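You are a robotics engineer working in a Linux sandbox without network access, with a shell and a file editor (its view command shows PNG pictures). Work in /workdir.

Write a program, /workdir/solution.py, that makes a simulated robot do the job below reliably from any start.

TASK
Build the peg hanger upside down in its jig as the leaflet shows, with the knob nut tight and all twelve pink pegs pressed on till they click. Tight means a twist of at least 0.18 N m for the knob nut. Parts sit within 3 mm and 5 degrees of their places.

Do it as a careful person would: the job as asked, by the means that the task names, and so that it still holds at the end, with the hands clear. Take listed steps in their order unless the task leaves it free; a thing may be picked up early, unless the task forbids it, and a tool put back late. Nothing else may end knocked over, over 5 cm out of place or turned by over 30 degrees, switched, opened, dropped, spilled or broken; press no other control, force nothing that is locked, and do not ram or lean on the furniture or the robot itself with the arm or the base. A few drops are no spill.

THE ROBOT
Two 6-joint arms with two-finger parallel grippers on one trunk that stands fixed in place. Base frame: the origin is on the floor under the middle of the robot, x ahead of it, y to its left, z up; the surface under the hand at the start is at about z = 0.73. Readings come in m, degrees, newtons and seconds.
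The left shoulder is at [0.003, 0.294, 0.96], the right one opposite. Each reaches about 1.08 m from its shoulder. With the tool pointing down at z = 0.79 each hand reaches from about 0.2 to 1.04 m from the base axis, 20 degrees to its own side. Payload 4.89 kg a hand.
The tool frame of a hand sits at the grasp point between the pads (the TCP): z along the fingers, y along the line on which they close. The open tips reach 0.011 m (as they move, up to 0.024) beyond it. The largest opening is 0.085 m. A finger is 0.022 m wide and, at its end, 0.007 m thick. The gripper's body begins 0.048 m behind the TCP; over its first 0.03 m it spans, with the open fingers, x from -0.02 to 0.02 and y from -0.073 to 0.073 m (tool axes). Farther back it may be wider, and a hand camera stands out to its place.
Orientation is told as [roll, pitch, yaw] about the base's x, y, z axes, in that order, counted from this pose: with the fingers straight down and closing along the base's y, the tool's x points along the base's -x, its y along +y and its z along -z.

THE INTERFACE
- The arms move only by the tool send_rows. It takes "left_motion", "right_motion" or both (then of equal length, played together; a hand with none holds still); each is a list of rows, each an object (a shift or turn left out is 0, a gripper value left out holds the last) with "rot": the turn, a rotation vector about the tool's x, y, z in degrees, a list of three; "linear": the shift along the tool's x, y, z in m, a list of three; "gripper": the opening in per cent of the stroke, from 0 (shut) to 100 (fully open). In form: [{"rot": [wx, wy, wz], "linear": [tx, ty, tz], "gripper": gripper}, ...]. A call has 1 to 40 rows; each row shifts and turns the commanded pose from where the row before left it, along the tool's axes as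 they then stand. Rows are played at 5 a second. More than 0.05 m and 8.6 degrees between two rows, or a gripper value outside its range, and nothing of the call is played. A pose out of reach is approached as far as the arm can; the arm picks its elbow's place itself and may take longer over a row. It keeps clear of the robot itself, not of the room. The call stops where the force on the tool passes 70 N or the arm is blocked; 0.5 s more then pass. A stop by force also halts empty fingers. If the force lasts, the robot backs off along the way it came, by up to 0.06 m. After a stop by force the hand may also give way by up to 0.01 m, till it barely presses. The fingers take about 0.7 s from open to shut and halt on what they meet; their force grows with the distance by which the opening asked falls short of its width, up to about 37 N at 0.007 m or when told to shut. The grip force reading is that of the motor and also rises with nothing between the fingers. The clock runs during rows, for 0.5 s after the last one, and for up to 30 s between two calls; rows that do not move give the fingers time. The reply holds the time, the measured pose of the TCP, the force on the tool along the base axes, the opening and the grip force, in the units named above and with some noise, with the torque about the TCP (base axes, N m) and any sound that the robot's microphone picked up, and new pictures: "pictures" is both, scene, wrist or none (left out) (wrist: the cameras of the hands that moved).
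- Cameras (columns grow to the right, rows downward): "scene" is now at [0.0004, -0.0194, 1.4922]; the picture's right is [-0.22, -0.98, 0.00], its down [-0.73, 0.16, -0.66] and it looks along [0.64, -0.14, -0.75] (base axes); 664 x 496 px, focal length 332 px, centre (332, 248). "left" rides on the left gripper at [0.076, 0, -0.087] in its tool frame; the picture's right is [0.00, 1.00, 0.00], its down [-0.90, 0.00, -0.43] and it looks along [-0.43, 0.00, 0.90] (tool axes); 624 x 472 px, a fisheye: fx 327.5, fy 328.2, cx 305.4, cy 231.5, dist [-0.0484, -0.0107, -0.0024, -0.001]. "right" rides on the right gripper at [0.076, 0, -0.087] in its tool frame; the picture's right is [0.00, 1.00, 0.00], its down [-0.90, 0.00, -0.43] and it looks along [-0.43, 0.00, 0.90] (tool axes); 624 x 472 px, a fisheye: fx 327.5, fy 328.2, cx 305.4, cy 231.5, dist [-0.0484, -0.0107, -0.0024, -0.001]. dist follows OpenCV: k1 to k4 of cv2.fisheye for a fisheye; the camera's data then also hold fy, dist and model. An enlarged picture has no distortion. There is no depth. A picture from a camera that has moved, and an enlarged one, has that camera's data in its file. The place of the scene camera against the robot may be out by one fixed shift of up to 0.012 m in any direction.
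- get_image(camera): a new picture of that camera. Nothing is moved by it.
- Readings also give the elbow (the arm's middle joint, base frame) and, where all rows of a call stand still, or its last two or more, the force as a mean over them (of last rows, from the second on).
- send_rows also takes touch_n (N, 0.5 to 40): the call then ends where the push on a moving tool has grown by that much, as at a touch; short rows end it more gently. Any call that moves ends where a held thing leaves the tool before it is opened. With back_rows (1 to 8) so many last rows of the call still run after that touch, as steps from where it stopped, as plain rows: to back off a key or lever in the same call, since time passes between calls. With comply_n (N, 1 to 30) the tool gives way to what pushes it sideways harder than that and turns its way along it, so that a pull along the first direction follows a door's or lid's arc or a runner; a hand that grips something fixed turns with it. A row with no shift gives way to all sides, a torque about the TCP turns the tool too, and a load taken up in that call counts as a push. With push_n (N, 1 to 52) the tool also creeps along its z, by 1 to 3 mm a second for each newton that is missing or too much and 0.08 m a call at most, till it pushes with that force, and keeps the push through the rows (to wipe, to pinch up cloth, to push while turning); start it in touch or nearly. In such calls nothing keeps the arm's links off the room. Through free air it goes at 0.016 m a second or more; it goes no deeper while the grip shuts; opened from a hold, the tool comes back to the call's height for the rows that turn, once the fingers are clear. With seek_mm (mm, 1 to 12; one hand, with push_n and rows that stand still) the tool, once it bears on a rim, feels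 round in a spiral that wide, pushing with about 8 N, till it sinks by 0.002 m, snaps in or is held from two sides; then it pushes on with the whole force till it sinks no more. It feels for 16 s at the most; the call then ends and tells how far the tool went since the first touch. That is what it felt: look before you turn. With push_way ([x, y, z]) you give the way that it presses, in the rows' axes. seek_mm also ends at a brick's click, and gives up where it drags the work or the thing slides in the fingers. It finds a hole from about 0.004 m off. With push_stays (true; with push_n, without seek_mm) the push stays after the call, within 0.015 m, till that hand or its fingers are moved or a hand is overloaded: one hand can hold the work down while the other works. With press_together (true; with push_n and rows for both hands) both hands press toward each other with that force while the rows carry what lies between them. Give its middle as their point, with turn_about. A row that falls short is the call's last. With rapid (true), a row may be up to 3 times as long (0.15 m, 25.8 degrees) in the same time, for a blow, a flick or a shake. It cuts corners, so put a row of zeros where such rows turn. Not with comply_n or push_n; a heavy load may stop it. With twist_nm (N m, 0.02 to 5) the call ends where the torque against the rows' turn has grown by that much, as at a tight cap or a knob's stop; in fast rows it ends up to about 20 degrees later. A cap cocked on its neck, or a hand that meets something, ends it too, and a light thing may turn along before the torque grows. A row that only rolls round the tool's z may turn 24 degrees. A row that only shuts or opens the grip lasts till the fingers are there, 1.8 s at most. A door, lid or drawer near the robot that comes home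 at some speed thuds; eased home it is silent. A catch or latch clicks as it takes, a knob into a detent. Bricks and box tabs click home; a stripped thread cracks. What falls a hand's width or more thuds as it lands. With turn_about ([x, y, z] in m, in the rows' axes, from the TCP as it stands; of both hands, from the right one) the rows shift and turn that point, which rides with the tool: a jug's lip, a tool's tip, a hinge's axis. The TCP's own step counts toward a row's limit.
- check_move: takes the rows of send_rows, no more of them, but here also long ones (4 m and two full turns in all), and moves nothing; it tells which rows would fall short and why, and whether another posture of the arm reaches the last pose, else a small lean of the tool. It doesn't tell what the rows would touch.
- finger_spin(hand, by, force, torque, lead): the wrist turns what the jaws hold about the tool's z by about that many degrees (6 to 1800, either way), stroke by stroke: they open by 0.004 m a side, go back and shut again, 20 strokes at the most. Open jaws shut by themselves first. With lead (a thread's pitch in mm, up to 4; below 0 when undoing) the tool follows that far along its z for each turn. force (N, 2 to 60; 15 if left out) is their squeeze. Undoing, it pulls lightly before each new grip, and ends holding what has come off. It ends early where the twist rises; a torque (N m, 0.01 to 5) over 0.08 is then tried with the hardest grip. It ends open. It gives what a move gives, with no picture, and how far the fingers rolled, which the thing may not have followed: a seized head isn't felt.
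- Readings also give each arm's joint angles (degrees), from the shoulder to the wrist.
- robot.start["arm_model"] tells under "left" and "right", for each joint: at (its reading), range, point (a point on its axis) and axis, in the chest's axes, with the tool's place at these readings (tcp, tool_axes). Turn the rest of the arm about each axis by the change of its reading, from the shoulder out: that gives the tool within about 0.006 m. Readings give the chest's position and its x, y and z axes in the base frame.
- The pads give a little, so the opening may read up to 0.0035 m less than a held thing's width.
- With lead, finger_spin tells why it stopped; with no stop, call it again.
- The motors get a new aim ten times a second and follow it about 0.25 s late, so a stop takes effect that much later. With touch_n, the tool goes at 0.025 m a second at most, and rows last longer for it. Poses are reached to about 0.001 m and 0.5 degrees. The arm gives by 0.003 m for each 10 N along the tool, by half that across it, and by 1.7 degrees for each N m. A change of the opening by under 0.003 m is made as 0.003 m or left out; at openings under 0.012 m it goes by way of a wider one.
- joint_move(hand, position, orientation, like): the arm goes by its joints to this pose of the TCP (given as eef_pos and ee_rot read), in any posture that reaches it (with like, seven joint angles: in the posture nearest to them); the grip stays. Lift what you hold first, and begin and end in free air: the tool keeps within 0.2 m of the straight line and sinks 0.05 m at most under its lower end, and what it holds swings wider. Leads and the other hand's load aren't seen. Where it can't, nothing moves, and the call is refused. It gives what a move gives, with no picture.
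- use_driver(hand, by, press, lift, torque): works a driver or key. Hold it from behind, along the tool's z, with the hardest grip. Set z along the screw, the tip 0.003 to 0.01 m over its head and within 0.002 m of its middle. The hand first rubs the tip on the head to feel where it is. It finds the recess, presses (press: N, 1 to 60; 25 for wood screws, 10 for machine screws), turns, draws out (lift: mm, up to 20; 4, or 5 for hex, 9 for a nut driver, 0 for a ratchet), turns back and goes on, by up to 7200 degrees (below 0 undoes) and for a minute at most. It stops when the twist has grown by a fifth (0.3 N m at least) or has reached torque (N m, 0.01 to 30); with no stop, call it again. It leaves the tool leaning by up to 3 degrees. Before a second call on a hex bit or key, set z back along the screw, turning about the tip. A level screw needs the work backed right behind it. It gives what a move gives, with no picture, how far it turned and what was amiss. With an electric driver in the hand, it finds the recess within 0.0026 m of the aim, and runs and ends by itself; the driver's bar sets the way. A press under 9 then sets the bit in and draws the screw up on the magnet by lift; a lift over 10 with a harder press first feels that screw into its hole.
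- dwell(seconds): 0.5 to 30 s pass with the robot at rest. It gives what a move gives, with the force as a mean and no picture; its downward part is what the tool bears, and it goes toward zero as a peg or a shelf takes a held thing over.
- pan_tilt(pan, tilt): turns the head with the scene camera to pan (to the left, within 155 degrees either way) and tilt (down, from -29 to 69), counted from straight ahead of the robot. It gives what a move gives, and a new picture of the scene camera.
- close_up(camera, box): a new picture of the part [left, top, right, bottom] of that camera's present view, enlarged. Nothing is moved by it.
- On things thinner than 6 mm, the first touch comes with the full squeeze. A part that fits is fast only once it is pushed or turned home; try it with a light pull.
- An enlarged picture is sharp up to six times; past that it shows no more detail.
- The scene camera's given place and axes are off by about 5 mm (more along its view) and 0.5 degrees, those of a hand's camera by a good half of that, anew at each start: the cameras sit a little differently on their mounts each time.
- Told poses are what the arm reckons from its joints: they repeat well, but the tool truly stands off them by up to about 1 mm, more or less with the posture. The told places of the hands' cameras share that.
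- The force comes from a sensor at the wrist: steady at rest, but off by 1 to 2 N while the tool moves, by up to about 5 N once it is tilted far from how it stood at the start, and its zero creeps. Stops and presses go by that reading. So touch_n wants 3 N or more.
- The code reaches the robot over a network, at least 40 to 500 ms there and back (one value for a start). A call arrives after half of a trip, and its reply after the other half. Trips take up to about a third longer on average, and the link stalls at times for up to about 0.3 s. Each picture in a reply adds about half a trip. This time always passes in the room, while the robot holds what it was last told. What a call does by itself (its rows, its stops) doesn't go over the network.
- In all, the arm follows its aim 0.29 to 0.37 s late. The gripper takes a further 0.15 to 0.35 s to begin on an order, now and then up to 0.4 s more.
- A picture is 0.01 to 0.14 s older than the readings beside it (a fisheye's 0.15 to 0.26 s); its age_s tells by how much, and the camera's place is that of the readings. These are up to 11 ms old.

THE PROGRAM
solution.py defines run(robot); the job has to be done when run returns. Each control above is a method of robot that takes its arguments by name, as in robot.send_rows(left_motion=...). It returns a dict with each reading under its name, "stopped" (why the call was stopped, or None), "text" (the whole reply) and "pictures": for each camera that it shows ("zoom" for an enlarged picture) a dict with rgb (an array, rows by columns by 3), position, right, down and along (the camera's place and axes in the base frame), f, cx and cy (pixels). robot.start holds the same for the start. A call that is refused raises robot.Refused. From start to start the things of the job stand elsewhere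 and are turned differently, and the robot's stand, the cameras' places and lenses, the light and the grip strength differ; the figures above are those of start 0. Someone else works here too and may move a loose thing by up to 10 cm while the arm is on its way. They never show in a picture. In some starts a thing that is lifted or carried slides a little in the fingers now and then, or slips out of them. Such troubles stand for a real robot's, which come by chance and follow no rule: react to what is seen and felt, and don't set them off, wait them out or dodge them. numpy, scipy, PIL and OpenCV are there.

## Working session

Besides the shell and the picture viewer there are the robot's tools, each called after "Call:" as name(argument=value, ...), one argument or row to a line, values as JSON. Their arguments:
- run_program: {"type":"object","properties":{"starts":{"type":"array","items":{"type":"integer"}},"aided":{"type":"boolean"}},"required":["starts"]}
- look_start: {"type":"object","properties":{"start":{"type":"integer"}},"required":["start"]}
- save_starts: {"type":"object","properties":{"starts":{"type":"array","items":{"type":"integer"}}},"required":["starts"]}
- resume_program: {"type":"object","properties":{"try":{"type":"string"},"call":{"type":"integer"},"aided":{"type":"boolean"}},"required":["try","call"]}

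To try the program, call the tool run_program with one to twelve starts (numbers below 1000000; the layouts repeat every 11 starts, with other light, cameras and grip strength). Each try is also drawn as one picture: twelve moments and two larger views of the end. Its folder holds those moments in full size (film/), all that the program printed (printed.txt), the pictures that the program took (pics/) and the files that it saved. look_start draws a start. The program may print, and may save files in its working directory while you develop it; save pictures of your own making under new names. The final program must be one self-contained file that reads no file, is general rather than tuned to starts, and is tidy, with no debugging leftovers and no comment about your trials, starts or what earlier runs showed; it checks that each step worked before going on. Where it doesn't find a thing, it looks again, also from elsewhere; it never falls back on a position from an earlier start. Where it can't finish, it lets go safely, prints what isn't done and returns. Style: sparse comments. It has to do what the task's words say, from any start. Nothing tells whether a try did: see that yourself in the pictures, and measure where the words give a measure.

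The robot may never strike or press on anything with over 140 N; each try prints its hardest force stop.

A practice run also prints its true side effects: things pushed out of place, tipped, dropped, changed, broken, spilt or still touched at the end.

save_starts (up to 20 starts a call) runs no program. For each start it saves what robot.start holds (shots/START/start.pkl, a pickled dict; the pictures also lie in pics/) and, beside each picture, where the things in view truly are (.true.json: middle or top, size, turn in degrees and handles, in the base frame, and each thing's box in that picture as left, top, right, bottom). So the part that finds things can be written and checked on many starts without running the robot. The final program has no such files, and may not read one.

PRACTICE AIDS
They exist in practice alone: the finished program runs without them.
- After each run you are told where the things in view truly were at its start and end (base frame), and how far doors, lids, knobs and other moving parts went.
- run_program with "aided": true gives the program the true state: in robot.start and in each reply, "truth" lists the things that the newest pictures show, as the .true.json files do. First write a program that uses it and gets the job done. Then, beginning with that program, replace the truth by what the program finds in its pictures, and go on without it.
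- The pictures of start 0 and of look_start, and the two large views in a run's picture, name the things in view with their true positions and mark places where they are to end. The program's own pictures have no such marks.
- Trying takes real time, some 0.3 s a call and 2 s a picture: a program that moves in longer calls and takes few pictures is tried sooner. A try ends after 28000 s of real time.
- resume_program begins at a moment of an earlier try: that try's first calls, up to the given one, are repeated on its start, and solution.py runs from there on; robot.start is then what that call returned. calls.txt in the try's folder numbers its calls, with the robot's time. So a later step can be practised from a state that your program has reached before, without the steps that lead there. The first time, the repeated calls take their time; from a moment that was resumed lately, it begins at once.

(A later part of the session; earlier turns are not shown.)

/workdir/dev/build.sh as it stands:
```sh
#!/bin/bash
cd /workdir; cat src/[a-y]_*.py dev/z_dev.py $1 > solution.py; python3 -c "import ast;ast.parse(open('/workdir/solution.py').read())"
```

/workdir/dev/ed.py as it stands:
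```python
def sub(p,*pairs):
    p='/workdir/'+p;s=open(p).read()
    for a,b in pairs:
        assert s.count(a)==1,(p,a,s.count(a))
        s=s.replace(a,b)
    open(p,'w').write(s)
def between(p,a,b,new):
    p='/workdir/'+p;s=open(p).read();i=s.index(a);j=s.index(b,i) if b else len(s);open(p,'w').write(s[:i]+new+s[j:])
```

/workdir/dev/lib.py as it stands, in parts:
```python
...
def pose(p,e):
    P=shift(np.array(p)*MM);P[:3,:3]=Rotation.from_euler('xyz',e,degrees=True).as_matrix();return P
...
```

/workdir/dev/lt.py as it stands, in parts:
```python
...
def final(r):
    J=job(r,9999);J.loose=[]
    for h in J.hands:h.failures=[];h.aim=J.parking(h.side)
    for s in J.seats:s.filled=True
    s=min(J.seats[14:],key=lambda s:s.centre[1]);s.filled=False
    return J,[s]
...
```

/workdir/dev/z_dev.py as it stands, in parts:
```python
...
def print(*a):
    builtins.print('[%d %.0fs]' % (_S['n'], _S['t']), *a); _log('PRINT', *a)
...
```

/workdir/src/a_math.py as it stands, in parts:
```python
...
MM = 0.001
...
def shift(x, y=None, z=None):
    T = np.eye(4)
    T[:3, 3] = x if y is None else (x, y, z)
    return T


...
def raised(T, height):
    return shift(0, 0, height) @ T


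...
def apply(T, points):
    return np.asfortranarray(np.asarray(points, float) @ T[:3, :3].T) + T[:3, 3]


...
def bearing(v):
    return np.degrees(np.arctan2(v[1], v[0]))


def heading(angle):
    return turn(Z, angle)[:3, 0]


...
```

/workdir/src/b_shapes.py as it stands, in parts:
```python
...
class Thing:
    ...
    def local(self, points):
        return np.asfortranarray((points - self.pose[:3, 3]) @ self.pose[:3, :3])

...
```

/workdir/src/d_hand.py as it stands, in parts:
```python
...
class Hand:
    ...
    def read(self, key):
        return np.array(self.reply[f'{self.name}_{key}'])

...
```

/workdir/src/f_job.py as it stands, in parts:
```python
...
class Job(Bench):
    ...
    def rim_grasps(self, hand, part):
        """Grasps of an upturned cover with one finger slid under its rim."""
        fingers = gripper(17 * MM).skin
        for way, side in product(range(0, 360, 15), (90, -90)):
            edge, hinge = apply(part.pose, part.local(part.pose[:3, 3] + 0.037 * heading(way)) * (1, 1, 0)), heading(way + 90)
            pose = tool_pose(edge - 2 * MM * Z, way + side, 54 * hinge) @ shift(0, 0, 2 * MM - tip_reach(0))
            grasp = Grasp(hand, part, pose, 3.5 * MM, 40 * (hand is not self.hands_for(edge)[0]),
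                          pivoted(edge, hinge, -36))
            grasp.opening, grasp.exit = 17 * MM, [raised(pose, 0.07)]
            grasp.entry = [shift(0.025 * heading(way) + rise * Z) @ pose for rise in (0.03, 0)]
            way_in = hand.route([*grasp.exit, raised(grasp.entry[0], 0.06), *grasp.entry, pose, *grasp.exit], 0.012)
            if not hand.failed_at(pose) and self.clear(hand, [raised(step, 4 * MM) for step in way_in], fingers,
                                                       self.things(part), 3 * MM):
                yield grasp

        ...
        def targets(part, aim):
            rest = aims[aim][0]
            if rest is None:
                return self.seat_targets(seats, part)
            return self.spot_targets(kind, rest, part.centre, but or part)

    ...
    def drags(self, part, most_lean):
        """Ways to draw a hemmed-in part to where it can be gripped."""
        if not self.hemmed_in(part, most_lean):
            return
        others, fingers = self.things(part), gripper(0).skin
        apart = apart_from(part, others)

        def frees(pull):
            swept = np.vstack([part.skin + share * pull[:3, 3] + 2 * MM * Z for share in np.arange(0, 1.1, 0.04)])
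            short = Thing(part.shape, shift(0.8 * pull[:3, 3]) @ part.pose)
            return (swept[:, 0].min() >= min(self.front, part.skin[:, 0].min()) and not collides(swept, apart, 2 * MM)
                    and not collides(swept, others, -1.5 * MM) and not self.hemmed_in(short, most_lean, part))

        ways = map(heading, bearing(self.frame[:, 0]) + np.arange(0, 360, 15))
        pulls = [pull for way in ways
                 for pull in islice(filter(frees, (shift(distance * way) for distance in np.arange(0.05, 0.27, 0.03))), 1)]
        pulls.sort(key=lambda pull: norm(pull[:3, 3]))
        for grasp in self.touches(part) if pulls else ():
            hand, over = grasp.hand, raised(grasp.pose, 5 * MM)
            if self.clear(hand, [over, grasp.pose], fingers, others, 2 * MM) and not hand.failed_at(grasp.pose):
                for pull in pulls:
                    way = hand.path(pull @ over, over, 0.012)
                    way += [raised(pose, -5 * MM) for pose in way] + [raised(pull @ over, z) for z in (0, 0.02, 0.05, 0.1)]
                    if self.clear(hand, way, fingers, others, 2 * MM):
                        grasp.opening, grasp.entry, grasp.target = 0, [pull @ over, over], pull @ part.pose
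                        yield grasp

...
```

```bash
cd /workdir && python3 dev/lg.py 31.6 885 909 200 | grep '^#'; cat src/a_math.py src/b_shapes.py
```

```text
#886 r 11 t 2518.4 [0.3828 -0.2963 0.8148] [0.1 -0.1 0.3] F [-0.64 0.67 0.84] w 0.0 27.9
#887 r 1 t 2519.5 [0.3825 -0.2963 0.8047] [0.1 0.0 0.4] F [-1.3 0.9 1.3] w 0.0 28.0
#888 r 19 {'touch_n': 4} t 2524.2 [0.37 -0.3444 0.7693] [0.1 0.0 -0.1] F [-1.2 1.1 1.1] w 0.0 28.4 STOP ["stopped in row 19 (right hand): the force on the tool changed by as much as was asked; the com
#889 r 16 {'push_n': 8 'push_way': [0.0 -0.0 1.0] 'touch_n': 14} t 2528.3 [0.3832 -0.2976 0.7692] [-0.1 -0.1 -0.2] F [-1.2 -1.5 6.1] w 0.0 27.8
#890 r 8 t 2530.8 [0.3823 -0.2957 0.8127] [-0.1 -0.1 0.3] F [-0.8 1.0 1.0] w 0.0 28.2
#891 r 7 t 2533.0 [0.3835 -0.2639 0.8545] [-6.8 -8.8 -0.5] F [-1.8 0.5 1.11] w 0.0 28.4
#893 r 7 t 2535.7 [0.4029 -0.3518 0.8511] [13.2 -5.4 0.6] F [-0.7 0.63 1.06] w 0.0 27.6
#895 r 8 t 2538.6 [0.4838 -0.3456 0.8248] [19.1 17.8 7.7] F [0.77 0.79 -0.14] w 0.0 27.8
#897 r 8 t 2571.4 [0.3477 -0.3334 0.8151] [0.2 0.2 0.2] F [-1.18 0.52 0.88] w 0.0 28.5
#898 r 1 t 2572.5 [0.348 -0.3334 0.8047] [0.2 0.2 0.1] F [-2.0 0.5 0.8] w 0.0 28.4
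#899 r 19 {'touch_n': 4} t 2577.2 [0.3832 -0.2986 0.7691] [0.2 0.2 0.2] F [-1.2 0.4 1.5] w 0.0 28.0 STOP ["stopped in row 19 (right hand): the force on the tool changed by as much as was asked; the co
#900 r 16 {'push_n': 8 'push_way': [-0.0 -0.0 1.0] 'touch_n': 14} t 2581.3 [0.3492 -0.3332 0.7693] [0.2 -0.3 0.2] F [1.2 2.0 9.0] w 0.0 27.8
#901 r 8 t 2583.7 [0.3461 -0.3339 0.8116] [-0.3 0.2 -0.3] F [-1.4 0.6 0.6] w 0.0 27.6
#902 r 7 t 2586.0 [0.3497 -0.3006 0.8555] [-6.6 -8.9 -1.2] F [-1.49 0.78 0.52] w 0.0 28.5
#904 r 7 t 2588.7 [0.3681 -0.3893 0.8514] [13.4 -5.6 0.0] F [-0.74 0.72 0.48] w 0.0 28.1
#906 r 11 t 2592.2 [0.4414 -0.3523 0.837] [20.2 7.0 35.3] F [-0.19 0.47 -0.02] w 0.0 28.2
#908 r 1 t 2595.0 [0.4414 -0.3523 0.8371] [20.2 7.0 35.8] F [-0.57 0.27 0.29] w 0.01 0.0
#909 r 18 t 2599.5 [0.4213 -0.3999 1.1289] [-0.1 0.2 0.2] F [-0.95 0.44 0.28] w 0.01 0.1
"""Builds the peg hanger in its jig: six arms, the cover, the knob nut, the inner pegs, the outer pegs."""
from collections import Counter
from contextlib import suppress
from functools import cached_property, lru_cache
from itertools import islice, product
from time import process_time

import cv2
import numpy as np
from scipy import ndimage
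from scipy.optimize import least_squares
from scipy.spatial import ConvexHull
from scipy.spatial.transform import Rotation

MM = 0.001
X, Y, Z = np.eye(3)
DOWN = np.diag([-1.0, 1.0, -1.0, 1.0])


class Setback(Exception):
    """A step did not work; it may be tried again."""


class Stuck(Exception):
    """The job cannot be finished."""


# Poses are 4 x 4 matrices, lengths metres, angles degrees.

def shift(x, y=None, z=None):
    T = np.eye(4)
    T[:3, 3] = x if y is None else (x, y, z)
    return T


def turn(axis, degrees=1.0):
    T = np.eye(4)
    T[:3, :3] = cv2.Rodrigues(np.radians(np.asarray(axis, float) * degrees))[0]
    return T


def pivoted(place, axis, degrees):
    return shift(place) @ turn(axis, degrees) @ shift(-place)


def raised(T, height):
    return shift(0, 0, height) @ T


def inv(T):
    return np.linalg.inv(T)


def apply(T, points):
    return np.asfortranarray(np.asarray(points, float) @ T[:3, :3].T) + T[:3, 3]


def norm(v):
    return np.linalg.norm(v, axis=-1)


def unit(v):
    return v / np.maximum(norm(v), 1e-12)[..., None]


def cross(a, b):
    return a[..., [1, 2, 0]] * b[..., [2, 0, 1]] - a[..., [2, 0, 1]] * b[..., [1, 2, 0]]


def rotvec(T):
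    return Rotation.from_matrix(T[:3, :3]).as_rotvec(degrees=True)


def alike(A, B, distance, angle):
    return norm((A - B)[:3, 3]) < distance and norm(rotvec(inv(A) @ B)) < angle


def wrap(angle, period=360.0):
    return (angle + period / 2) % period - period / 2


def bearing(v):
    return np.degrees(np.arctan2(v[1], v[0]))


def heading(angle):
    return turn(Z, angle)[:3, 0]


def angle_between(a, b):
    return np.degrees(np.arccos(np.clip(unit(a) @ unit(b), -1, 1)))


def swing(a, b):
    """The rotation vector of the least turn from direction a to direction b."""
    return unit(cross(a, b)) * angle_between(a, b)


def tilt(T):
    return np.degrees(np.arctan2(np.hypot(T[0, 2], T[1, 2]), T[2, 2]))


def upright(place, yaw=0.0):
    return shift(place) @ turn(Z, yaw)


def tool_pose(place, yaw=0.0, lean=(0, 0, 0)):
    return shift(place) @ turn(lean) @ turn(Z, yaw) @ DOWN


def lean_and_yaw(T):
    lean = swing(-Z, T[:3, 2])
    return lean, bearing(-(turn(-lean) @ T)[:, 0])


# Shapes are given in millimetres.

def extent_of(points, margin=0.0):
    return list(zip((points.min(0) - margin).tolist(), (points.max(0) + margin).tolist()))


def overlap(first, second):
    return all(a < d and c < b for (a, b), (c, d) in zip(first, second))


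class Solid:
    """The convex hull of some points."""

    def __init__(self, points):
        self.hull = ConvexHull(np.asarray(points, float) * MM)
        self.corners = self.hull.points[self.hull.vertices]
        self.planes = np.unique(self.hull.equations.round(7), axis=0)
        self.extent = extent_of(self.corners)
        self.low, self.high = np.transpose(self.extent)

    def heights(self, points):
        return points @ self.planes[:, :3].T + self.planes[:, 3]

    def touches(self, points, margin):
        near = points[((points > self.low - margin) & (points < self.high + margin)).all(1)]
        return len(near) > 0 and (self.heights(near) < margin).all(1).any()

    def hides(self, points, eye, margin, start=0.0):
        here, there = self.heights(points) - margin, self.heights(eye) - margin
        crossing = here / (here - there + 1e-15)
        enter = np.where(there < here, crossing, start).max(1, initial=start)
        return (enter < np.where(there >= here, crossing, 1).min(1, initial=1)) & (there > 0).any()

    def skin(self, spacing):
        points = [self.corners]
        for a, b, c in self.hull.points[self.hull.simplices]:
            count = int(1.5 * max(norm(a - b), norm(b - c), norm(c - a)) / spacing) + 1
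            i, j = np.triu_indices(count + 1)
            points.append(a + (np.outer(j - i, b - a) + np.outer(i, c - a)) / count)
        points = np.vstack(points)
        return points[np.unique(np.round(points / spacing), axis=0, return_index=True)[1]]

    def edges(self):
        """Samples of the edges: point, direction and the normals of the two faces."""
        normals = self.hull.equations[:, :3]
        for i, neighbours in enumerate(self.hull.neighbors):
            for j in neighbours[(neighbours > i) & (normals[neighbours] @ normals[i] < 0.9999)]:
                a, b = self.hull.points[np.intersect1d(self.hull.simplices[i], self.hull.simplices[j])]
                count = max(1, round(norm(b - a) / (1.5 * MM)))
                for s in (np.arange(count) + 0.5) / count:
                    yield a + s * (b - a), unit(b - a), normals[i], normals[j]


def lathe(*profile, x=0, y=0, sides=24):
    return Solid([heading(360 * k / sides) * radius + (x, y, z) for radius, z in profile for k in range(sides)])


def loft(*profile):
    return Solid([corner for x, y, z in profile for corner in product((-x, x), (-y, y), [z])])


def box(xs, ys, zs):
    return Solid(list(product(xs, ys, zs)))


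def rim(radius, x, z, normal):
    return [((heading(a) * radius + (x, 0, z)) * MM, heading(a + 90), normal, normal) for a in range(0, 360, 12)]


class Shape:
    def __init__(self, *solids, rims=(), colour=None):
        self.solids, self.rims, self.colour = solids, rims, colour
        self.corners = np.vstack([solid.corners for solid in solids])
        self.centre = (self.corners.min(0) + self.corners.max(0)) / 2
        self.radius = norm(self.corners - self.centre).max()

    @cached_property
    def skin(self):
        return np.vstack([solid.skin(np.clip(norm(solid.high - solid.low) / 9, 5 * MM, 10 * MM))
                          for solid in self.solids])

    @cached_property
    def edges(self):
        return np.array([edge for solid in self.solids for edge in solid.edges()] + list(self.rims)).swapaxes(0, 1)

    def seen_edges(self, eye):
        """Points of the edges seen from the eye, their outward normals, and which lie on the outline."""
        points, along, first, second = self.edges
        facing = [((eye - points) * normal).sum(1) > 0 for normal in (first, second)]
        flatness = (first * second).sum(1)
        outline = facing[0] != facing[1]
        seen = np.flatnonzero(outline | (facing[0] & ((flatness < 0.6) | (flatness == 1))))
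        for solid in self.solids:
            seen = seen[~solid.hides(points[seen], eye, -0.05 * MM)]
            outline[seen] &= ~solid.hides(points[seen], eye, -0.05 * MM, start=-1)
        normals = unit(cross(along[seen], eye - points[seen]))
        normals *= np.where((normals * (first + second)[seen]).sum(1) < 0, -1, 1)[:, None]
        return points[seen], normals, outline[seen]


class Kind(Shape):
    """A kind of part. Its origin is the middle of its underside.

    holds: grip points, each with the closing direction, the width and a cost
    depth: how far the finger tips reach past a grip point
    rests: turns that lay it on its other sides
    topples: turns from which it falls upright
    period: the turn about z after which it looks the same
    entry: how far it slides onto its pin
    ledge: the height that the finger tips stay above
    """

    def __init__(self, name, *solids, holds, depth, rests, period, entry, topples=(), ledge=1.3, **looks):
        super().__init__(*solids, **looks)
        self.name, self.period = name, period
        self.depth, self.entry, self.ledge = depth * MM, entry * MM, ledge * MM
        self.holds = [(np.multiply(point, MM), way, width * MM, cost) for point, way, width, cost in holds]
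        self.rests, self.topples = [np.eye(4), *map(turn, rests)], list(map(turn, topples))


ARM = Kind('arm', loft((63.8, 6.8, 0), (65, 8, 1.2), (65, 8, 10.8), (63.8, 6.8, 12)),
           *(lathe((2.5, 12), (2.5, 16.5), (1.5, 18), x=x, sides=12) for x in (3, 53)),
           rims=rim(3.4, -57, 12, Z) + rim(3.4, -57, 0, -Z), colour='blue',
           holds=[((x, 0, 5), Y, 16, abs(x) / 2) for x in (0, -18, 18, -36, 36, -54, 54)]
           + [((x, y, 6), Z, 12, abs(x) / 2) for x in (-15, 22, -40) for y in (-6, 6)]
           + [((-15, 0, 6), unit(Y + side * Z), 18, 40) for side in (1, -1)],
           depth=4, rests=[90 * X, -90 * X, 132 * X, -132 * X], topples=[40 * X, -40 * X], period=360, entry=11)
COVER = Kind('cover', lathe((46, 0), (46, 3.5), sides=72), lathe((16, 3.5), (16, 17), sides=36),
             rims=rim(4.5, 0, 17, Z) + rim(4.5, 0, 0, -Z), colour='white',
             holds=[(10 * Z, heading(way), 31, 0) for way in range(0, 180, 15)],
             depth=5, rests=[180 * X], topples=[38 * X], period=0, entry=29, ledge=5.5)
NUT = Kind('knob nut', lathe((16.8, 4), (16.8, 16), sides=6), lathe((11, 0), (11, 4)),
           rims=rim(4.2, 0, 16, Z) + rim(4.2, 0, 0, -Z), colour='blue',
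           holds=[(z * Z, heading(way), 33.5, z) for way in range(0, 180, 30) for z in (7, 12)],
           depth=5, rests=[90 * X, 90 * Y, 180 * X], period=60, entry=4.5)
PEG = Kind('peg', loft((8, 6, 9.5), (8, 6, 28), (7.6, 6, 36), (6.3, 6, 48), (5, 6, 55), (2.9, 6, 62)),
           lathe((7, 0), (7, 7), (4.5, 11)), colour='pink',
           rims=rim(2.8, 0, 0, -Z) + [(np.array([0, y, 62]) * MM, Y, Z, Z) for y in range(-4, 5)],
           holds=[(36 * Z, Y, 12, 0), (48 * Z, Y, 12, 10), (24 * Z, X, 16, 25), (34 * Z, X, 16, 30),
                  (20 * Z, Y, 12, 40), (60 * Z, Y, 12, 50), (6 * Z, Y, 14, 50), (8 * Z, X, 16, 50), (60 * Z, X, 13, 50)]
           + [(31 * Z + 7 * side, Z, 62, 50 + 20 * norm(side)) for side in (0 * X, X, -X, Y, -Y)],
           depth=18, rests=[90 * X, 90 * Y], period=180, entry=6)
PEG_PINCHES = [(z * MM * Z, way, width * MM, abs(z - 31))
               for z in range(3, 64, 6) for way, width in ((X, 15), (Y, 12))]
HUB = Shape(Solid([heading(a) * 48.5 + z * Z for a in range(30, 360, 60) for z in (0, -0.05)]), colour='white')

JIG_HEIGHT, JIG_RADIUS, WORK_REACH = 0.08, 0.156, 0.43
DISC = Shape(lathe((156, -11), (156, 0), sides=48))
FITTINGS = Shape(lathe((44, 0), (44, 7), (31, 11), sides=12), lathe((4, 0), (4, 41), sides=8))
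GUIDES = Shape(box((108, 120), (8.5, 14), (0, 10)), box((108, 120), (-14, -8.5), (0, 10)))
LEGS = Shape(*(lathe((12, 0), (12, 70), x=x, y=y, sides=8) for x, y, _ in (128 * heading(a) for a in (60, 180, 300))))
STUD = Shape(lathe((2.5, 0), (2.5, 6), sides=8))
TOP = Shape(box((-300, 700), (-1500, 1500), (-100, 0)))
WALL = Shape(box((-1000, 700), (-200, 0), (-100, 1500)))
NEIGHBOUR = Shape(Solid([(x, y, z) for y, z in ((410, 0), (480, 110), (900, 110), (900, 0)) for x in (-300, 500)]))
LEAFLET = Shape(Solid([(x, y, z) for x, z in ((0, 4), (143, 273), (144, 273), (1, 4)) for y in (-210, 210)]),
                colour='white')
EASEL = Shape(Solid([(x, y, z) for x, z in ((-8, 0), (125, 282), (200, 282), (200, 0)) for y in (-218, 218)]))


def tip_reach(opening):
    return np.sqrt(0.0575 ** 2 - (opening / 2 - 0.0055) ** 2) - 0.033


def gripper(opening):
    return gripper_shape(round(opening / MM))


@lru_cache(None)
def gripper_shape(millimetres):
    half, tip = millimetres / 2, tip_reach(millimetres * MM) / MM
    pad = [(x, y, z) for x, z in ((8.5, 0), (11, -2.5), (11, -37.5)) for y in (0, 7.5)]
    back = [(7.5, 7, -5), (7.5, 13, -6), (14, 31, -49), (14, 27, -56), (14, 2, -50), (11, 1, -38)]
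    links = [(20, half + 3, tip - 42), (20, half + 13, tip - 42), (14, half + 31, tip - 50),
             (14, 63 + half / 5, -62 - half / 2), (20, 38, -90), (20, 8, -78)]
    finger = [np.add(pad, (0, half, tip)), np.add(back, (0, half, tip)), np.array(links)]
    return Shape(*(Solid(np.vstack([piece * (1, side, 1), piece * (-1, side, 1)]))
                   for piece in finger for side in (1, -1)),
                 loft((16, 14, -48), (21, 42, -80), (21, 42, -100)), lathe((39, -87), (42, -200), sides=12),
                 Solid([(x, y, z) for x, z in ((60, -94), (90, -80), (104, -108), (30, -145), (30, -115))
                        for y in (-22, 22)]),
                 box((-57, -28), (-21, 21), (-125, -73)))


class Thing:
    def __init__(self, shape, pose):
        self.shape, self.pose = shape, pose

    @property
    def pose(self):
        return self._pose

    @pose.setter
    def pose(self, pose):
        self._pose, self.centre = pose, apply(pose, self.shape.centre)
        self.extent = extent_of(apply(pose, self.shape.corners))

    @property
    def skin(self):
        return apply(self.pose, self.shape.skin)

    @property
    def length(self):
        """The level direction in which the thing is longest."""
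        return np.append(np.linalg.svd((self.skin - self.centre)[:, :2], full_matrices=False)[2][0], 0)

    def local(self, points):
        return np.asfortranarray((points - self.pose[:3, 3]) @ self.pose[:3, :3])

    def touches(self, points, margin):
        local = self.local(points)
        extent = extent_of(local, margin)
        return any(overlap(solid.extent, extent) and solid.touches(local, margin) for solid in self.shape.solids)


def collides(points, things, margin):
    extent = extent_of(points, margin)
    return any(overlap(thing.extent, extent) and thing.touches(points, margin) for thing in things)


def hidden(points, eye, things, margin=0.7 * MM):
    result, rays = np.zeros(len(points), bool), unit(points - eye)
    for thing in things:
        near = norm(cross(rays, thing.centre - eye)) < thing.shape.radius + margin
        for solid in thing.shape.solids if near.any() else ():
            result[near] |= solid.hides(thing.local(points[near]), thing.local(eye), margin, start=0.015)
    return result
```

```bash
cd /workdir && cat src/c_vision.py src/e_bench.py
```

```text
# Seeing

TINTS = {'blue': (-1, 0, 1), 'pink': (1, -2, 1), 'white': (0, 0, 1)}


class View:
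    """A picture, the pose of its camera (x right, y down, z along) and the gripper that shows in it."""

    def __init__(self, picture, pose=None, blockers=()):
        self.rgb, self.blockers = picture['rgb'], list(blockers)
        self.size = np.array(self.rgb.shape[1::-1])
        self.focal = np.array([picture['f'], picture.get('fy', picture['f'])])
        self.centre = np.array([picture['cx'], picture['cy']]) - 0.5
        self.dist = picture.get('dist')
        if pose is None:
            pose = shift(picture['position'])
            axes = np.array([picture['right'], picture['down'], picture['along']]).T
            pose[:3, :3] = Rotation.from_matrix(axes).as_matrix()
        self.pose, self.eye = pose, pose[:3, 3]

    @cached_property
    def levels(self):
        return np.log(cv2.GaussianBlur(self.rgb.astype(np.float32), (0, 0), 0.8) + 12)

    def bend(self, theta):
        return np.polyval([*self.dist[::-1], 1.0], theta ** 2)

    def project(self, points):
        c = (points - self.eye) @ self.pose[:3, :3]
        if self.dist is None:
            scale = 1 / np.maximum(c[..., 2], 1e-3)
        else:
            r = np.maximum(norm(c[..., :2]), 1e-9)
            theta = np.minimum(np.arctan2(r, c[..., 2]), 1.4)
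            scale = theta * self.bend(theta) / r
        return c[..., :2] * scale[..., None] * self.focal + self.centre

    def on_level(self, pixels, z):
        xy = (pixels - self.centre) / self.focal
        if self.dist is not None:
            theta = r = np.maximum(norm(xy), 1e-9)
            for _ in range(10):
                theta = np.minimum(r / self.bend(theta), 1.4)
            xy = xy * (np.tan(theta) / r)[..., None]
        rays = np.c_[xy, np.ones(len(xy))] @ self.pose[:3, :3].T
        return self.eye + rays * (z - self.eye[2]) / np.minimum(rays[:, 2:], -1e-3)

    def sample(self, grid):
        """Logarithmic colours at a two-dimensional array of points."""
        return cv2.remap(self.levels, self.project(grid).astype(np.float32), None, cv2.INTER_LINEAR,
                         borderMode=cv2.BORDER_REPLICATE)

    def tolerance(self, points):
        return 0.35 * MM + 0.7 * norm(points.mean(0) - self.eye) / self.focal[0]

    def frames(self, points):
        pixels = self.project(points)
        return (((pixels > 2) & (pixels < self.size - 3)).all(-1)
                & (angle_between(points - self.eye, self.pose[:3, 2]) < 57))

    def shows(self, points, things=()):
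        return self.frames(points) & ~hidden(points, self.eye, [*self.blockers, *things])


def edges_in(view, shape, pose, things):
    points, normals, outline = shape.seen_edges(apply(inv(pose), view.eye))
    points, normals = apply(pose, points), normals @ pose[:3, :3].T
    keep = view.shows(points, things)
    return points[keep], normals[keep], outline[keep]


def edge_offsets(view, points, normals, reach, tint=None):
    """How far along each normal the picture has an edge (with a tint: where that ends), and how clear it is."""
    if not len(points):
        return np.zeros(0), np.zeros(0)
    pixel = norm(points.mean(0) - view.eye) / view.focal[0]
    reach = max(reach, 1.5 * pixel)
    steps, blur = np.linspace(-1.5, 1.5, 61), max(reach / 8, 0.5 * pixel)
    slope = ndimage.gaussian_filter1d(view.sample(points[:, None] + normals[:, None] * steps[:, None] * reach),
                                      blur / reach * 20, axis=1, order=1, mode='nearest')
    response = norm(slope) if tint is None else np.maximum(-slope @ tint, 0)
    response *= 2.5 * np.hypot(blur, 1.2 * pixel) / reach * 20
    peaks = response * (response == ndimage.maximum_filter1d(response, 3, axis=1))
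    best = np.clip((np.sqrt(peaks) * np.maximum(1 - 0.6 * steps ** 2, 0)).argmax(1), 1, 59)
    before, peak, after = (response[np.arange(len(best)), best + k] for k in (-1, 0, 1))
    fraction = np.clip((after - before) / (2 * (2 * peak - before - after) + 1e-9), -0.5, 0.5)
    return (steps[best] + fraction / 20) * reach, np.clip((peak - 0.06) / 0.3, 0, 1) * (best > 1)


def fit(shape, pose, views, slack, reach, things=(), axes=np.eye(4), pivot=None):
    """Moves a shape onto its edges in the views; slack is its play in mm and degrees on those axes."""
    basis = np.kron(np.eye(2), axes[:3, :3]) * np.r_[np.multiply(slack[:3], MM), np.radians(slack[3:])]
    total = np.zeros(6)
    stages = [(r * MM, TINTS[shape.colour]) for r in (20, 14, 10, 7, 7, 5, 4, 3, 2) if r * MM <= reach]
    for span, tint in stages + [(r * MM, None) for r in (1.5, 1.2, 0.8, 0.6)]:
        rows, offsets, weights = [], [], []
        centre = apply(pose, shape.centre if pivot is None else pivot)
        for view in views:
            points, normals, outline = edges_in(view, shape, pose, things)
            if tint:
                points, normals = points[outline], normals[outline]
            offset, weight = edge_offsets(view, points, normals, span, tint)
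            rows.append(np.c_[normals, cross(points - centre, normals)] @ basis)
            offsets.append(offset)
            weights.append(weight)
        rows, offsets, weights = np.vstack(rows), np.concatenate(offsets), np.concatenate(weights)
        step = np.zeros(6)
        for scale in span * np.array([1, 0.5, 0.3, 0.3]):
            trust = 0.2 * weights / (scale ** 2 + (offsets - rows @ step) ** 2)
            step = np.linalg.solve((rows.T * trust) @ rows + np.eye(6), (rows.T * trust) @ offsets - total)
        total, move = total + step, basis @ step
        pose = shift(centre + move[:3]) @ turn(np.degrees(move[3:])) @ shift(-centre) @ pose
    return pose


def edge_support(shape, pose, views, things=()):
    """The share of the shape's edges that the views bear out; the worst direction of edge counts most."""
    borne, expected = np.zeros(12), np.full(12, 1.0)
    for view in views:
        points, normals, _ = edges_in(view, shape, pose, things)
        if len(points):
            tolerance = view.tolerance(points)
            offsets, weights = edge_offsets(view, points, normals, 1.5 * tolerance)
            support = np.sqrt(weights) * np.exp(-0.5 * (offsets / tolerance) ** 2)
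            directions = np.radians(bearing((normals @ view.pose[:3, :2]).T))
            shares = np.cos(directions - np.arange(12)[:, None] * np.pi / 12) ** 2
            order = np.argsort(shares @ support / (shares.sum(1) + 1))
            borne, expected = borne + shares[order] @ support, expected + shares[order].sum(1)
    return float(np.sqrt(borne[0] / expected[0] * borne.sum() / expected.sum()))


def agreement(shape, pose, views, things=()):
    """From 0 to 1: how well the views show the shape at that pose, by its edges and its colour."""
    coloured = [0.0] * 2
    for view in views:
        points, normals, outline = edges_in(view, shape, pose, things)
        if outline.any():
            across = np.array([[-1], [1]]) * (1.5 * MM + view.tolerance(points))
            tints = view.sample(points[outline, None] + normals[outline, None] * across) @ TINTS[shape.colour]
            coloured.extend(np.clip((tints[:, 0] - tints[:, 1]) / 0.3, -1, 1))
    return float(np.sqrt(edge_support(shape, pose, views, things) * max(np.mean(coloured), 0)))


def best_fit(shape, guesses, views, slack, reach, things=(), judge=agreement, **options):
    poses = [fit(shape, guess, views, slack, reach, things, **options) for guess in guesses]
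    return max(((judge(shape, pose, views, things), pose) for pose in poses), key=lambda pair: pair[0])


def grid(xs, ys, z):
    return np.stack([*np.meshgrid(xs, ys, indexing='ij'), np.full((len(xs), len(ys)), z)], -1)


def peaks(score, size, least):
    found = np.argwhere((score == ndimage.maximum_filter(score, size)) & (score > least))
    return sorted(map(tuple, found), key=lambda cell: -score[cell])


def jig_places(view, level):
    """Places of a pale hub in a round wooden board, the likeliest first."""
    cell = 3 * MM
    points = grid(np.arange(0.1, 1.1, cell), np.arange(-0.8, 0.8, cell), level)
    levels = view.sample(points)
    radius = norm(grid(np.arange(-60, 61), np.arange(-60, 61), 0)) * cell

    def band(image, inner, outer):
        ring = (radius >= inner) & (radius < outer)
        return cv2.filter2D(image, -1, ring / ring.sum())

    pale, warm = levels[..., 2], levels[..., 0] - levels[..., 2]
    board = band(pale, 0.06, 0.14)
    mottle = np.sqrt(np.abs(band(pale ** 2, 0.06, 0.14) - board ** 2))
    score = np.minimum(band(pale, 0, 0.04) - board, 4 * (band(warm, 0.06, 0.15) - band(warm, 0.16, 0.18))) - mottle
    whole = ndimage.minimum_filter(view.frames(points), 61, mode='constant')
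    return [points[at] for at in peaks(score * whole, 41, 0.1)[:3]]


def bench_end(view, bench):
    """How far to the right of the jig the bench top ends; infinite where no end is in view."""
    ys = np.arange(0.38, 0.75, 2 * MM)
    points = apply(bench, grid(np.arange(-0.15, 0.25, 5 * MM), -ys, 0))
    slope = ndimage.gaussian_filter1d(view.sample(points), 3, axis=1, order=1) * view.frames(points)[..., None]
    step = 7.5 * norm(np.median(slope, 0))
    return ys[step.argmax()] if step.max() > 0.2 else np.inf


def leaflet_place(view, bench):
    """The pose behind the jig at which the leaflet's outline best parts pale from dark."""
    spokes = LEAFLET.edges[0][::40] - LEAFLET.centre
    poses = [bench @ upright((x, y, 0), yaw) for x, y, yaw
             in product(np.arange(0.1, 0.4, 0.015), np.arange(-0.3, 0.3, 0.015), range(-32, 33, 4))]
    inside, outside = (view.sample(np.array([apply(pose, LEAFLET.centre + scale * spokes) for pose in poses]))
                       for scale in (0.92, 1.08))
    return poses[np.clip(inside - outside, -0.6, 0.6)[..., 2].mean(1).argmax()]


def solve_mount(mount, hub, sightings):
    """The camera's mount and the hub's pose from pairs of a tool pose and the hub in the camera's frame."""
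    def unpack(x):
        return mount @ shift(x[:3] * MM) @ turn(x[3:6]), hub @ upright((x[6] * MM, x[7] * MM, 0), x[8])

    def errors(x):
        camera, place = unpack(x)
        return np.ravel([(unit(apply(inv(tool @ camera) @ place, HUB.corners)) - unit(apply(seen, HUB.corners)))
                         * norm(seen[:3, 3]) / MM for tool, seen in sightings])

    result = least_squares(errors, np.zeros(9), loss='soft_l1', f_scale=0.3)
    return *unpack(result.x), np.sqrt(np.mean(result.fun ** 2)) * MM


def colour_mask(view, colour):
    tint = view.levels @ np.float32(TINTS[colour])
    if colour == 'white':
        return tint > np.median(tint[:len(tint) * 2 // 3]) + 0.55
    return tint > {'blue': 0.15, 'pink': 0.4}[colour]


def silhouettes(view, things):
    mask = np.zeros(view.rgb.shape[:2], np.uint8)
    for thing in things:
        for solid in thing.shape.solids:
            corners = apply(thing.pose, solid.corners)
            if view.frames(corners).any():
                cv2.fillConvexPoly(mask, cv2.convexHull(view.project(corners).round().astype(np.int32)), 1)
    return cv2.dilate(mask, np.ones((5, 5), np.uint8)) > 0


def blobs(view, colour, known):
    """The pixels of each patch of that colour which the known things do not account for."""
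    labels, _ = ndimage.label(colour_mask(view, colour))
    labels[silhouettes(view, known)] = 0
    sizes = np.bincount(labels.ravel())
    return [np.argwhere(labels == k)[:, ::-1] for k in np.flatnonzero(sizes > 60) if k]


def standing_pegs(views, feet, things):
    """Those of a grid of foot points over which a peg's height is pink in every view."""
    score, count = np.ones(feet.shape[:2]), 0
    for view in views:
        pink = np.mean([view.sample(feet + z * MM * Z) @ TINTS['pink'] > 0.3 for z in range(14, 63, 8)], 0)
        shown = view.shows(feet.reshape(-1, 3) + 0.02 * Z, things).reshape(pink.shape)
        score, count = np.where(shown, np.minimum(score, pink), score), count + shown
    score = ndimage.gaussian_filter(score ** 3 * (count > 1), 2)
    return [feet[at] for at in peaks(score, 11, 0.25)]


def laid(kind, rest, place, yaw):
    """The pose of a part that lies on one of its sides, its length along the yaw, its middle over the place."""
    pose = rest @ shift(-kind.centre)
    corners = apply(pose, kind.corners)
    length, width, _ = np.ptp(corners, axis=0)
    return upright(place, yaw + 90 * (width > length)) @ raised(pose, -corners[:, 2].min())


def ways_to_lie(kind, place, yaw):
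    yaws = {0: [0], 60: [0, 30, 90, 120, 180, 270]}.get(kind.period, [0, 180])
    return [laid(kind, rest, place, yaw + extra) for rest in kind.rests for extra in yaws]


# The bench: what stands where, and how the hands get about on it

FLAT, FREE = (15, 15, 0.6, 0.3, 0.3, 20), (20, 20, 10, 10, 10, 25)
SURE, CERTAIN, SIGHT = 0.55, 0.72, 0.27
# How a camera goes round a place: its distance to the side, its height, and the angle between its views.
HIGH, CLOSE, LOW = (0.1, 0.33, 110), (0.1, 0.19, 75), (0.2, 0.15, 35)


class Seat(Thing):
    """A part's place on the hanger. Once it is filled, its pose is that of the part as seen."""

    def __init__(self, kind, base, offset):
        super().__init__(kind, base.pose @ offset)
        self.base, self.offset, self.filled = base, offset, False

    @property
    def target(self):
        return self.base.pose @ self.offset

    def accepts(self, pose):
        off, middle = inv(self.target) @ pose, self.shape.centre
        angle = norm(rotvec(off)) if self.shape.period > 60 else tilt(off)
        return norm(apply(off, middle) - middle) < 2.5 * MM and angle < 3.5

    def note(self, pose):
        self.pose = upright((*pose[:2, 3], self.target[2, 3]), bearing(pose[:, 0]))


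class Bench:
    def __init__(self, robot):
        self.robot = robot
        self.left, self.right = self.hands = [Hand(robot, 'left'), Hand(robot, 'right')]
        self.jig, self.bounds, self.rack, self.loose, self.seats, self.spots = [], [], [], [], [], []
        self.hub = self.frame = self.leaflet = self.busy = self.last_place = None
        self.end = self.front = np.inf

    def things(self, but=None):
        parts = self.loose + [seat for seat in self.seats if seat.filled]
        return self.jig + self.bounds + self.rack + [part for part in parts if part is not but]

    def lay_out(self, hub):
        self.hub = Thing(HUB, hub)
        self.frame = upright(hub[:3, 3] - JIG_HEIGHT * Z, wrap(bearing(hub[:, 0]) - 30, 60))
        self.jig = [Thing(DISC, hub), Thing(FITTINGS, hub), Thing(LEGS, self.frame),
                    *(Thing(GUIDES, hub @ turn(Z, angle)) for angle in range(0, 360, 60))]
        self.bounds = [Thing(TOP, self.frame), Thing(NEIGHBOUR, self.frame),
                       Thing(WALL, self.frame @ shift(0, -min(self.end, 0.75), 0)),
                       Thing(EASEL, shift(hub[:3, 3]) @ self.leaflet)]

    def screens(self, but=None):
        return [thing for thing in self.things(but)
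                if thing.shape is not FITTINGS and thing not in self.bounds + self.rack]

    def from_hub(self, place):
        return (place - self.hub.pose[:3, 3]) * (1, 1, 0)

    def hands_for(self, place):
        return self.hands if self.from_hub(place)[1] > 0 else self.hands[::-1]

    def parking(self, side):
        return tool_pose((0.42, 0.4 * side, self.frame[2, 3] + 0.4))

    def reaches(self, hand, pose):
        """Whether the arm gets there clear of the parked arm and, from the wrist up, of all things."""
        other = self.right if hand is self.left else self.left
        limbs, parked = hand.limbs(pose), other.limbs(self.parking(other.side))
        return (limbs is not None and norm(limbs[:, None] - parked).min() > 2.2 * LIMB_ROOM
                and not collides(limbs[norm(limbs - pose[:3, 3]) > 0.2], self.things(), LIMB_ROOM))

    def clear(self, hand, poses, points, things, margin):
        return (not any(collides(apply(pose, points), things, margin) for pose in poses)
                and all(self.reaches(hand, pose) for pose in poses))

    def find_way(self, hand, goal, opening=None):
        """The corners of a way up, across at the lowest height that is clear, and down to the goal."""
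        points = np.vstack([gripper(hand.width).skin, hand.load.skin if hand.load else gripper(opening or 0).skin])
        start, things = hand.aim, self.things()
        low, high = sorted((start[2, 3], goal[2, 3]))
        heights = np.r_[np.arange(high, high + 0.26, 0.012), np.arange(high, low, -0.03)]
        places = self.hub.centre, self.hub.centre + 0.2 * hand.side * Y
        detours = [[], *([tool_pose(place, yaw)] for place in places for yaw in (0, 90, -90))]
        for margin, detour, height in product((10 * MM, 2 * MM), detours, heights):
            corners = [raised(pose, max(height - pose[2, 3], 0)) for pose in (start, *detour, goal)]
            legs = hand.route(corners, 0.015)
            if self.clear(hand, legs[::-4] + legs, points, things, margin):
                return [*corners, goal]

    def travel(self, hand, goal, opening=None):
        if self.busy not in (hand, None):
            self.park(self.busy)
        self.busy, way = hand, self.find_way(hand, goal, opening)
        if not way:
            raise Setback(f'the {hand.name} hand has no clear way')
        return hand.move(*way, opening=opening, rest=2)

    def park(self, hand):
        self.busy = hand
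        self.travel(hand, self.parking(hand.side))
        self.busy = None

    def aim_camera(self, hand, eye, target, yaw=None):
        """Brings the hand's camera to the eye, or as near as it can, with the target in view."""
        wanted = lean_and_yaw(hand.aim)[1] if yaw is None else yaw
        options = []
        for pull, extra in product((0, 0.04, 0.08, 0.14), range(-180, 180, 30)):
            place = eye - pull * unit(self.from_hub(eye)) + pull * Z / 2
            lean = swing((tool_pose(place, wanted + extra) @ turn(Y, -10))[:3, 2], target - place)
            lean = unit(lean) * max(norm(lean) - 8, 0)
            pose = tool_pose(place, wanted + extra, lean) @ shift(-hand.mount[:3, 3])
            options.append((norm(lean) + 0.3 * abs(extra) + 600 * pull, pose))
        for _, pose in sorted(options, key=lambda option: option[0]):
            if self.clear(hand, [pose], gripper(hand.width).skin, self.things(), 20 * MM) and self.find_way(hand, pose):
                return self.travel(hand, pose)
        return False

    def circle(self, place, stance):
        """Yields the nearer hand each time that its camera has come to another side of the place."""
        (distance, height, spread), hand = stance, self.hands_for(place)[0]
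        for angle in bearing(self.from_hub(place)) + np.array([-spread, 0, spread]):
            eye = place + distance * heading(angle) + height * Z
            if self.aim_camera(hand, eye, place, -90 * hand.side if stance is HIGH else None):
                yield hand

    def find_jig(self):
        reply, level = self.robot.start, 0.73 + JIG_HEIGHT
        for pan, head_tilt in ((None, None), (0, 55), (-35, 50), (35, 50), (0, 35)):
            if pan is not None:
                reply = self.robot.pan_tilt(pan=pan, tilt=head_tilt)
            wide = View(reply['pictures']['scene'])
            for place in jig_places(wide, level):
                view = close_up(self.robot, 'scene', wide, place[None], 0.12)
                guesses = [upright(place, yaw) for yaw in (0, 15, 30, 45)]
                score, hub = best_fit(HUB, guesses, [view], FLAT, 14 * MM)
                guess = leaflet_place(wide, shift(place - JIG_HEIGHT * Z))
                likeness, leaflet = best_fit(LEAFLET, [guess], [wide], (15, 15, 0.1, 0.01, 0.3, 20), 14 * MM,
                                             [Thing(DISC, hub), self.left.body, self.right.body], pivot=0 * Z)
                if score > SURE and likeness > 0.6 * SURE:
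                    self.leaflet = upright(leaflet[:3, 3] - hub[:3, 3], bearing(leaflet[:, 0]))
                    self.lay_out(hub)
                    self.end = min(bench_end(wide, self.frame), bench_end(View(self.right.lens), self.frame))
                    return self.lay_out(hub)
        raise Stuck('the jig was not found')

    def sight_hub(self, hand, hub, yaws=(0,), margin=15 * MM):
        view = hand.zoom(apply(hub, HUB.corners), margin)
        guesses = [hub @ turn(Z, yaw) for yaw in yaws]
        score, seen = best_fit(HUB, guesses, [view], (25, 25, 12, 1, 1, 20), margin)
        if score < SURE:
            raise Setback('the hub was not recognised')
        return seen

    def calibrate(self, hand):
        """Finds the hub by sight and touch, and with it how the camera sits on the hand."""
        place = self.hub.pose[:3, 3]
        self.travel(hand, tool_pose(place + 0.2 * Z), opening=0)
        seen = self.sight_hub(hand, self.hub.pose, (0, 20, -20), 40 * MM)
        sightings = [(hand.pose, inv(hand.pose @ hand.mount) @ seen)]
        hub = upright(seen[:3, 3], bearing(seen[:, 0]))
        board = tool_pose(apply(hub, 0.095 * heading(-30)))
        hand.move(raised(board, tip_reach(0) + 0.03))
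        if hand.move(board, step=0.003, touch_n=5):
            raise Setback('the jig was not felt')
        hub[2, 3] = hand.pose[2, 3] - tip_reach(0)
        hand.move(raised(hand.aim, 0.06), opening=0.085)
        for offset, yaw in (((0.03, 0.06, 0.09), 0), ((0.03, -0.06, 0.09), 0),
                            (0.08 * Z, 115 * hand.side), (0.08 * Z, -115 * hand.side)):
            hand.move(tool_pose(hub[:3, 3] + offset, yaw), rest=2)
            sightings.append((hand.pose, inv(hand.pose @ hand.mount) @ self.sight_hub(hand, hub)))
        mount, hub, error = solve_mount(hand.mount, hub, sightings)
        if error > 0.6 * MM:
            raise Setback('the views of the hub disagree')
        hand.mount = mount
        return hub

    def level_of(self, view, pixels):
        """Where a patch of pixels lies: on the jig if it covers that, else on the bench."""
        points = view.on_level(pixels, self.hub.pose[2, 3] + 0.008)
        if norm(self.from_hub(points.mean(0))) > JIG_RADIUS:
            points = view.on_level(pixels, self.frame[2, 3] + 0.008)
        return points

    def within_reach(self, place):
        x, y, z = apply(inv(self.frame), place)
        return abs(x) < 0.36 and -self.end < y < WORK_REACH and 0 < z < JIG_HEIGHT + 0.06

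    def stock(self, kind):
        return [part for part in self.loose if part.shape is kind]

    def missing(self, kind):
        return sum(seat.shape is kind and not seat.filled for seat in self.seats) - len(self.stock(kind))

    def witnesses(self, part, views):
        screens = self.screens(part)
        return [view for view in views if view.shows(part.skin, screens).mean() > 0.35
                and norm((view.eye - part.centre)[:2]) < SIGHT + 0.05]

    def admit(self, kind, fits, least, views):
        for score, pose in sorted(fits, key=lambda pair: -pair[0]):
            part = Thing(kind, pose)
            core = (part.skin + 2 * part.centre) / 3
            if (score > least and self.missing(kind) > 0 and self.within_reach(part.centre)
                    and len(self.witnesses(part, views)) > 1
                    and not collides(core, self.screens() + self.bounds[-1:], 0)):
                self.loose.append(part)

    def standing_fits(self, views, spot):
        span = np.arange(-0.22, 0.22, 2 * MM)
        feet = standing_pegs(views, grid(span, span, 0) + (*spot[:2], self.frame[2, 3]), self.jig[:1])
        return [best_fit(PEG, [upright(foot + 6 * MM * Z, yaw) for yaw in (90, 45, 0, -45)], views,
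                         (5, 5, 6, 0.03, 0.03, 20), 5 * MM, self.screens()) for foot in feet]

    def lying_fits(self, views, kind, spot):
        found = []
        for view in views:
            known = [thing for thing in self.things() + [self.hub] if thing.shape.colour == kind.colour]
            for pixels in blobs(view, kind.colour, known):
                points = self.level_of(view, pixels)
                place = points.mean(0) - 0.008 * Z
                spread, axes = np.linalg.eigh(np.cov(points[:, :2].T))
                fresh = all(score < 0.8 or norm(apply(pose, kind.centre) - points.mean(0)) > 0.01
                            for score, pose in found)
                if (fresh and self.within_reach(points.mean(0)) and norm((place - spot)[:2]) < SIGHT
                        and 0.22 < np.sqrt(spread[1]) / kind.radius < 0.8):
                    along = np.append(axes[:, 1], 0)
                    unseen = kind.radius - np.ptp(points @ along) / 2
                    guesses = [pose for slide in ((0, unseen, -unseen) if unseen > 8 * MM else (0,))
                               for pose in ways_to_lie(kind, place + slide * along, bearing(along))]
                    found.append(self.likeliest(kind, guesses, views, 14 * MM))
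        return found

    def likeliest(self, kind, guesses, views, reach, but=None):
        """The best of the guesses. In doubt, a part rests on the bench or on the jig, and stands upright."""
        def judge(shape, pose, *seen):
            gaps = apply(pose, shape.corners)[:, 2].min() - self.frame[2, 3] - np.array([0, JIG_HEIGHT])
            return agreement(shape, pose, *seen) - np.interp(abs(gaps).min(), (MM, 4 * MM), (0, 0.08))

        screens = self.screens(but)
        score, pose = best_fit(kind, guesses, views, FREE, reach, screens, judge)
        standing = [guess for guess in guesses if tilt(guess) < 1]
        level = best_fit(kind, standing, views, FLAT, reach, screens, judge) if standing else (0, pose)
        return level if level[0] > score - 0.04 else (score, pose)

    def survey(self, spot, stance=HIGH):
        """Looks at a stretch of the bench and brings the list of loose parts up to date."""
        views = [hand.look() for hand in self.circle(spot, stance)]
        for part in list(self.loose):
            near = self.witnesses(part, views)
            if near and max(agreement(part.shape, part.pose, [view], self.screens(part)) for view in near) < 0.8 * SURE:
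                self.loose.remove(part)
        standing = self.standing_fits(views, spot) if self.missing(PEG) > 0 else []
        self.admit(PEG, standing, CERTAIN, views)
        for kind in (ARM, COVER, NUT, PEG):
            if self.missing(kind) > 0:
                self.admit(kind, self.lying_fits(views, kind, spot) + standing * (kind is PEG), SURE, views)

    def search(self, kind):
        """Looks all round the jig, from above and then from low down, till a part of that kind turns up."""
        for (stance, distance), angle in product(((HIGH, 0.25), (LOW, 0.13), (CLOSE, 0.28)),
                                                 (45, 90, 140, 180, -140, -90, -45)):
            self.survey(apply(self.frame, distance * heading(angle) * (0.75, 1, 0)), stance)
            if self.stock(kind):
                return self.stock(kind)
        raise Stuck(f'no {kind.name} was found')

    def take_stock(self):
        """Notes the rack under the standing pegs, and the other parts' places as room to put things down."""
        top = self.frame[2, 3]
        feet = np.array([part.pose[:3, 3] for part in self.loose if part.shape is PEG and tilt(part.pose) < 5
                         and part.pose[2, 3] > top + 5 * MM])
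        if len(feet) > 2:
            feet[:, 2] = np.median(feet[:, 2])
            board = [foot / MM + corner for foot in apply(inv(self.frame), feet)
                     for corner in product((-20, 20), (-20, 20), (-20, 0))]
            self.rack = [Thing(Shape(Solid(board)), self.frame), *(Thing(STUD, shift(foot)) for foot in feet)]
        self.spots = [np.array([*part.centre[:2], top]) for part in self.loose if part.shape is not PEG]
        self.front = min(thing.skin[:, 0].min() for thing in self.loose + self.jig)
```

```bash
cd /workdir && cat > /tmp/e.py <<'E'
exec(open('/workdir/dev/ed.py').read())
sub('src/f_job.py',
("""            edge, hinge = apply(part.pose, part.local(part.pose[:3, 3] + 0.037 * heading(way)) * (1, 1, 0)), heading(way + 90)
""","""            edge = apply(part.pose, part.local(part.pose[:3, 3] + 0.037 * heading(way)) * (1, 1, 0))
            hinge = heading(way + 90)
"""),
("""        ways = map(heading, bearing(self.frame[:, 0]) + np.arange(0, 360, 15))
        pulls = [pull for way in ways
                 for pull in islice(filter(frees, (shift(distance * way) for distance in np.arange(0.05, 0.27, 0.03))), 1)]
""","""        ways, distances = map(heading, bearing(self.frame[:, 0]) + np.arange(0, 360, 15)), np.arange(0.05, 0.27, 0.03)
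        pulls = [pull for way in ways for pull in islice(filter(frees, map(shift, np.outer(distances, way))), 1)]
"""),
("""                    way += [raised(pose, -5 * MM) for pose in way] + [raised(pull @ over, z) for z in (0, 0.02, 0.05, 0.1)]
""","""                    way += [raised(pose, -5 * MM) for pose in way]
                    way += [raised(pull @ over, height) for height in (0, 0.02, 0.05, 0.1)]
"""))
E
python3 /tmp/e.py; cat src/[a-f]_*.py > /tmp/final.py; awk 'length>120{print FILENAME": "FNR}' /tmp/final.py; python3 -m pyflakes /tmp/final.py 2>&1 | head; python3 - <<'E'
import ast,re
s=open('/tmp/final.py').read()
t=ast.parse(s)
names=set()
for n in ast.walk(t):
    if isinstance(n,(ast.FunctionDef,ast.ClassDef)): names.add(n.name)
    if isinstance(n,(ast.Import,ast.ImportFrom)):
        for a in n.names: names.add(a.asname or a.name)
for n in t.body:
    if isinstance(n,ast.Assign):
        for x in ast.walk(n.targets[0]):
            if isinstance(x,ast.Name): names.add(x.id)
print([n for n in names if len(re.findall(r'\b'+n+r'\b',s))<2])
E
dev/build.sh
```

```text
python3.13: No module named pyflakes
['run']
```

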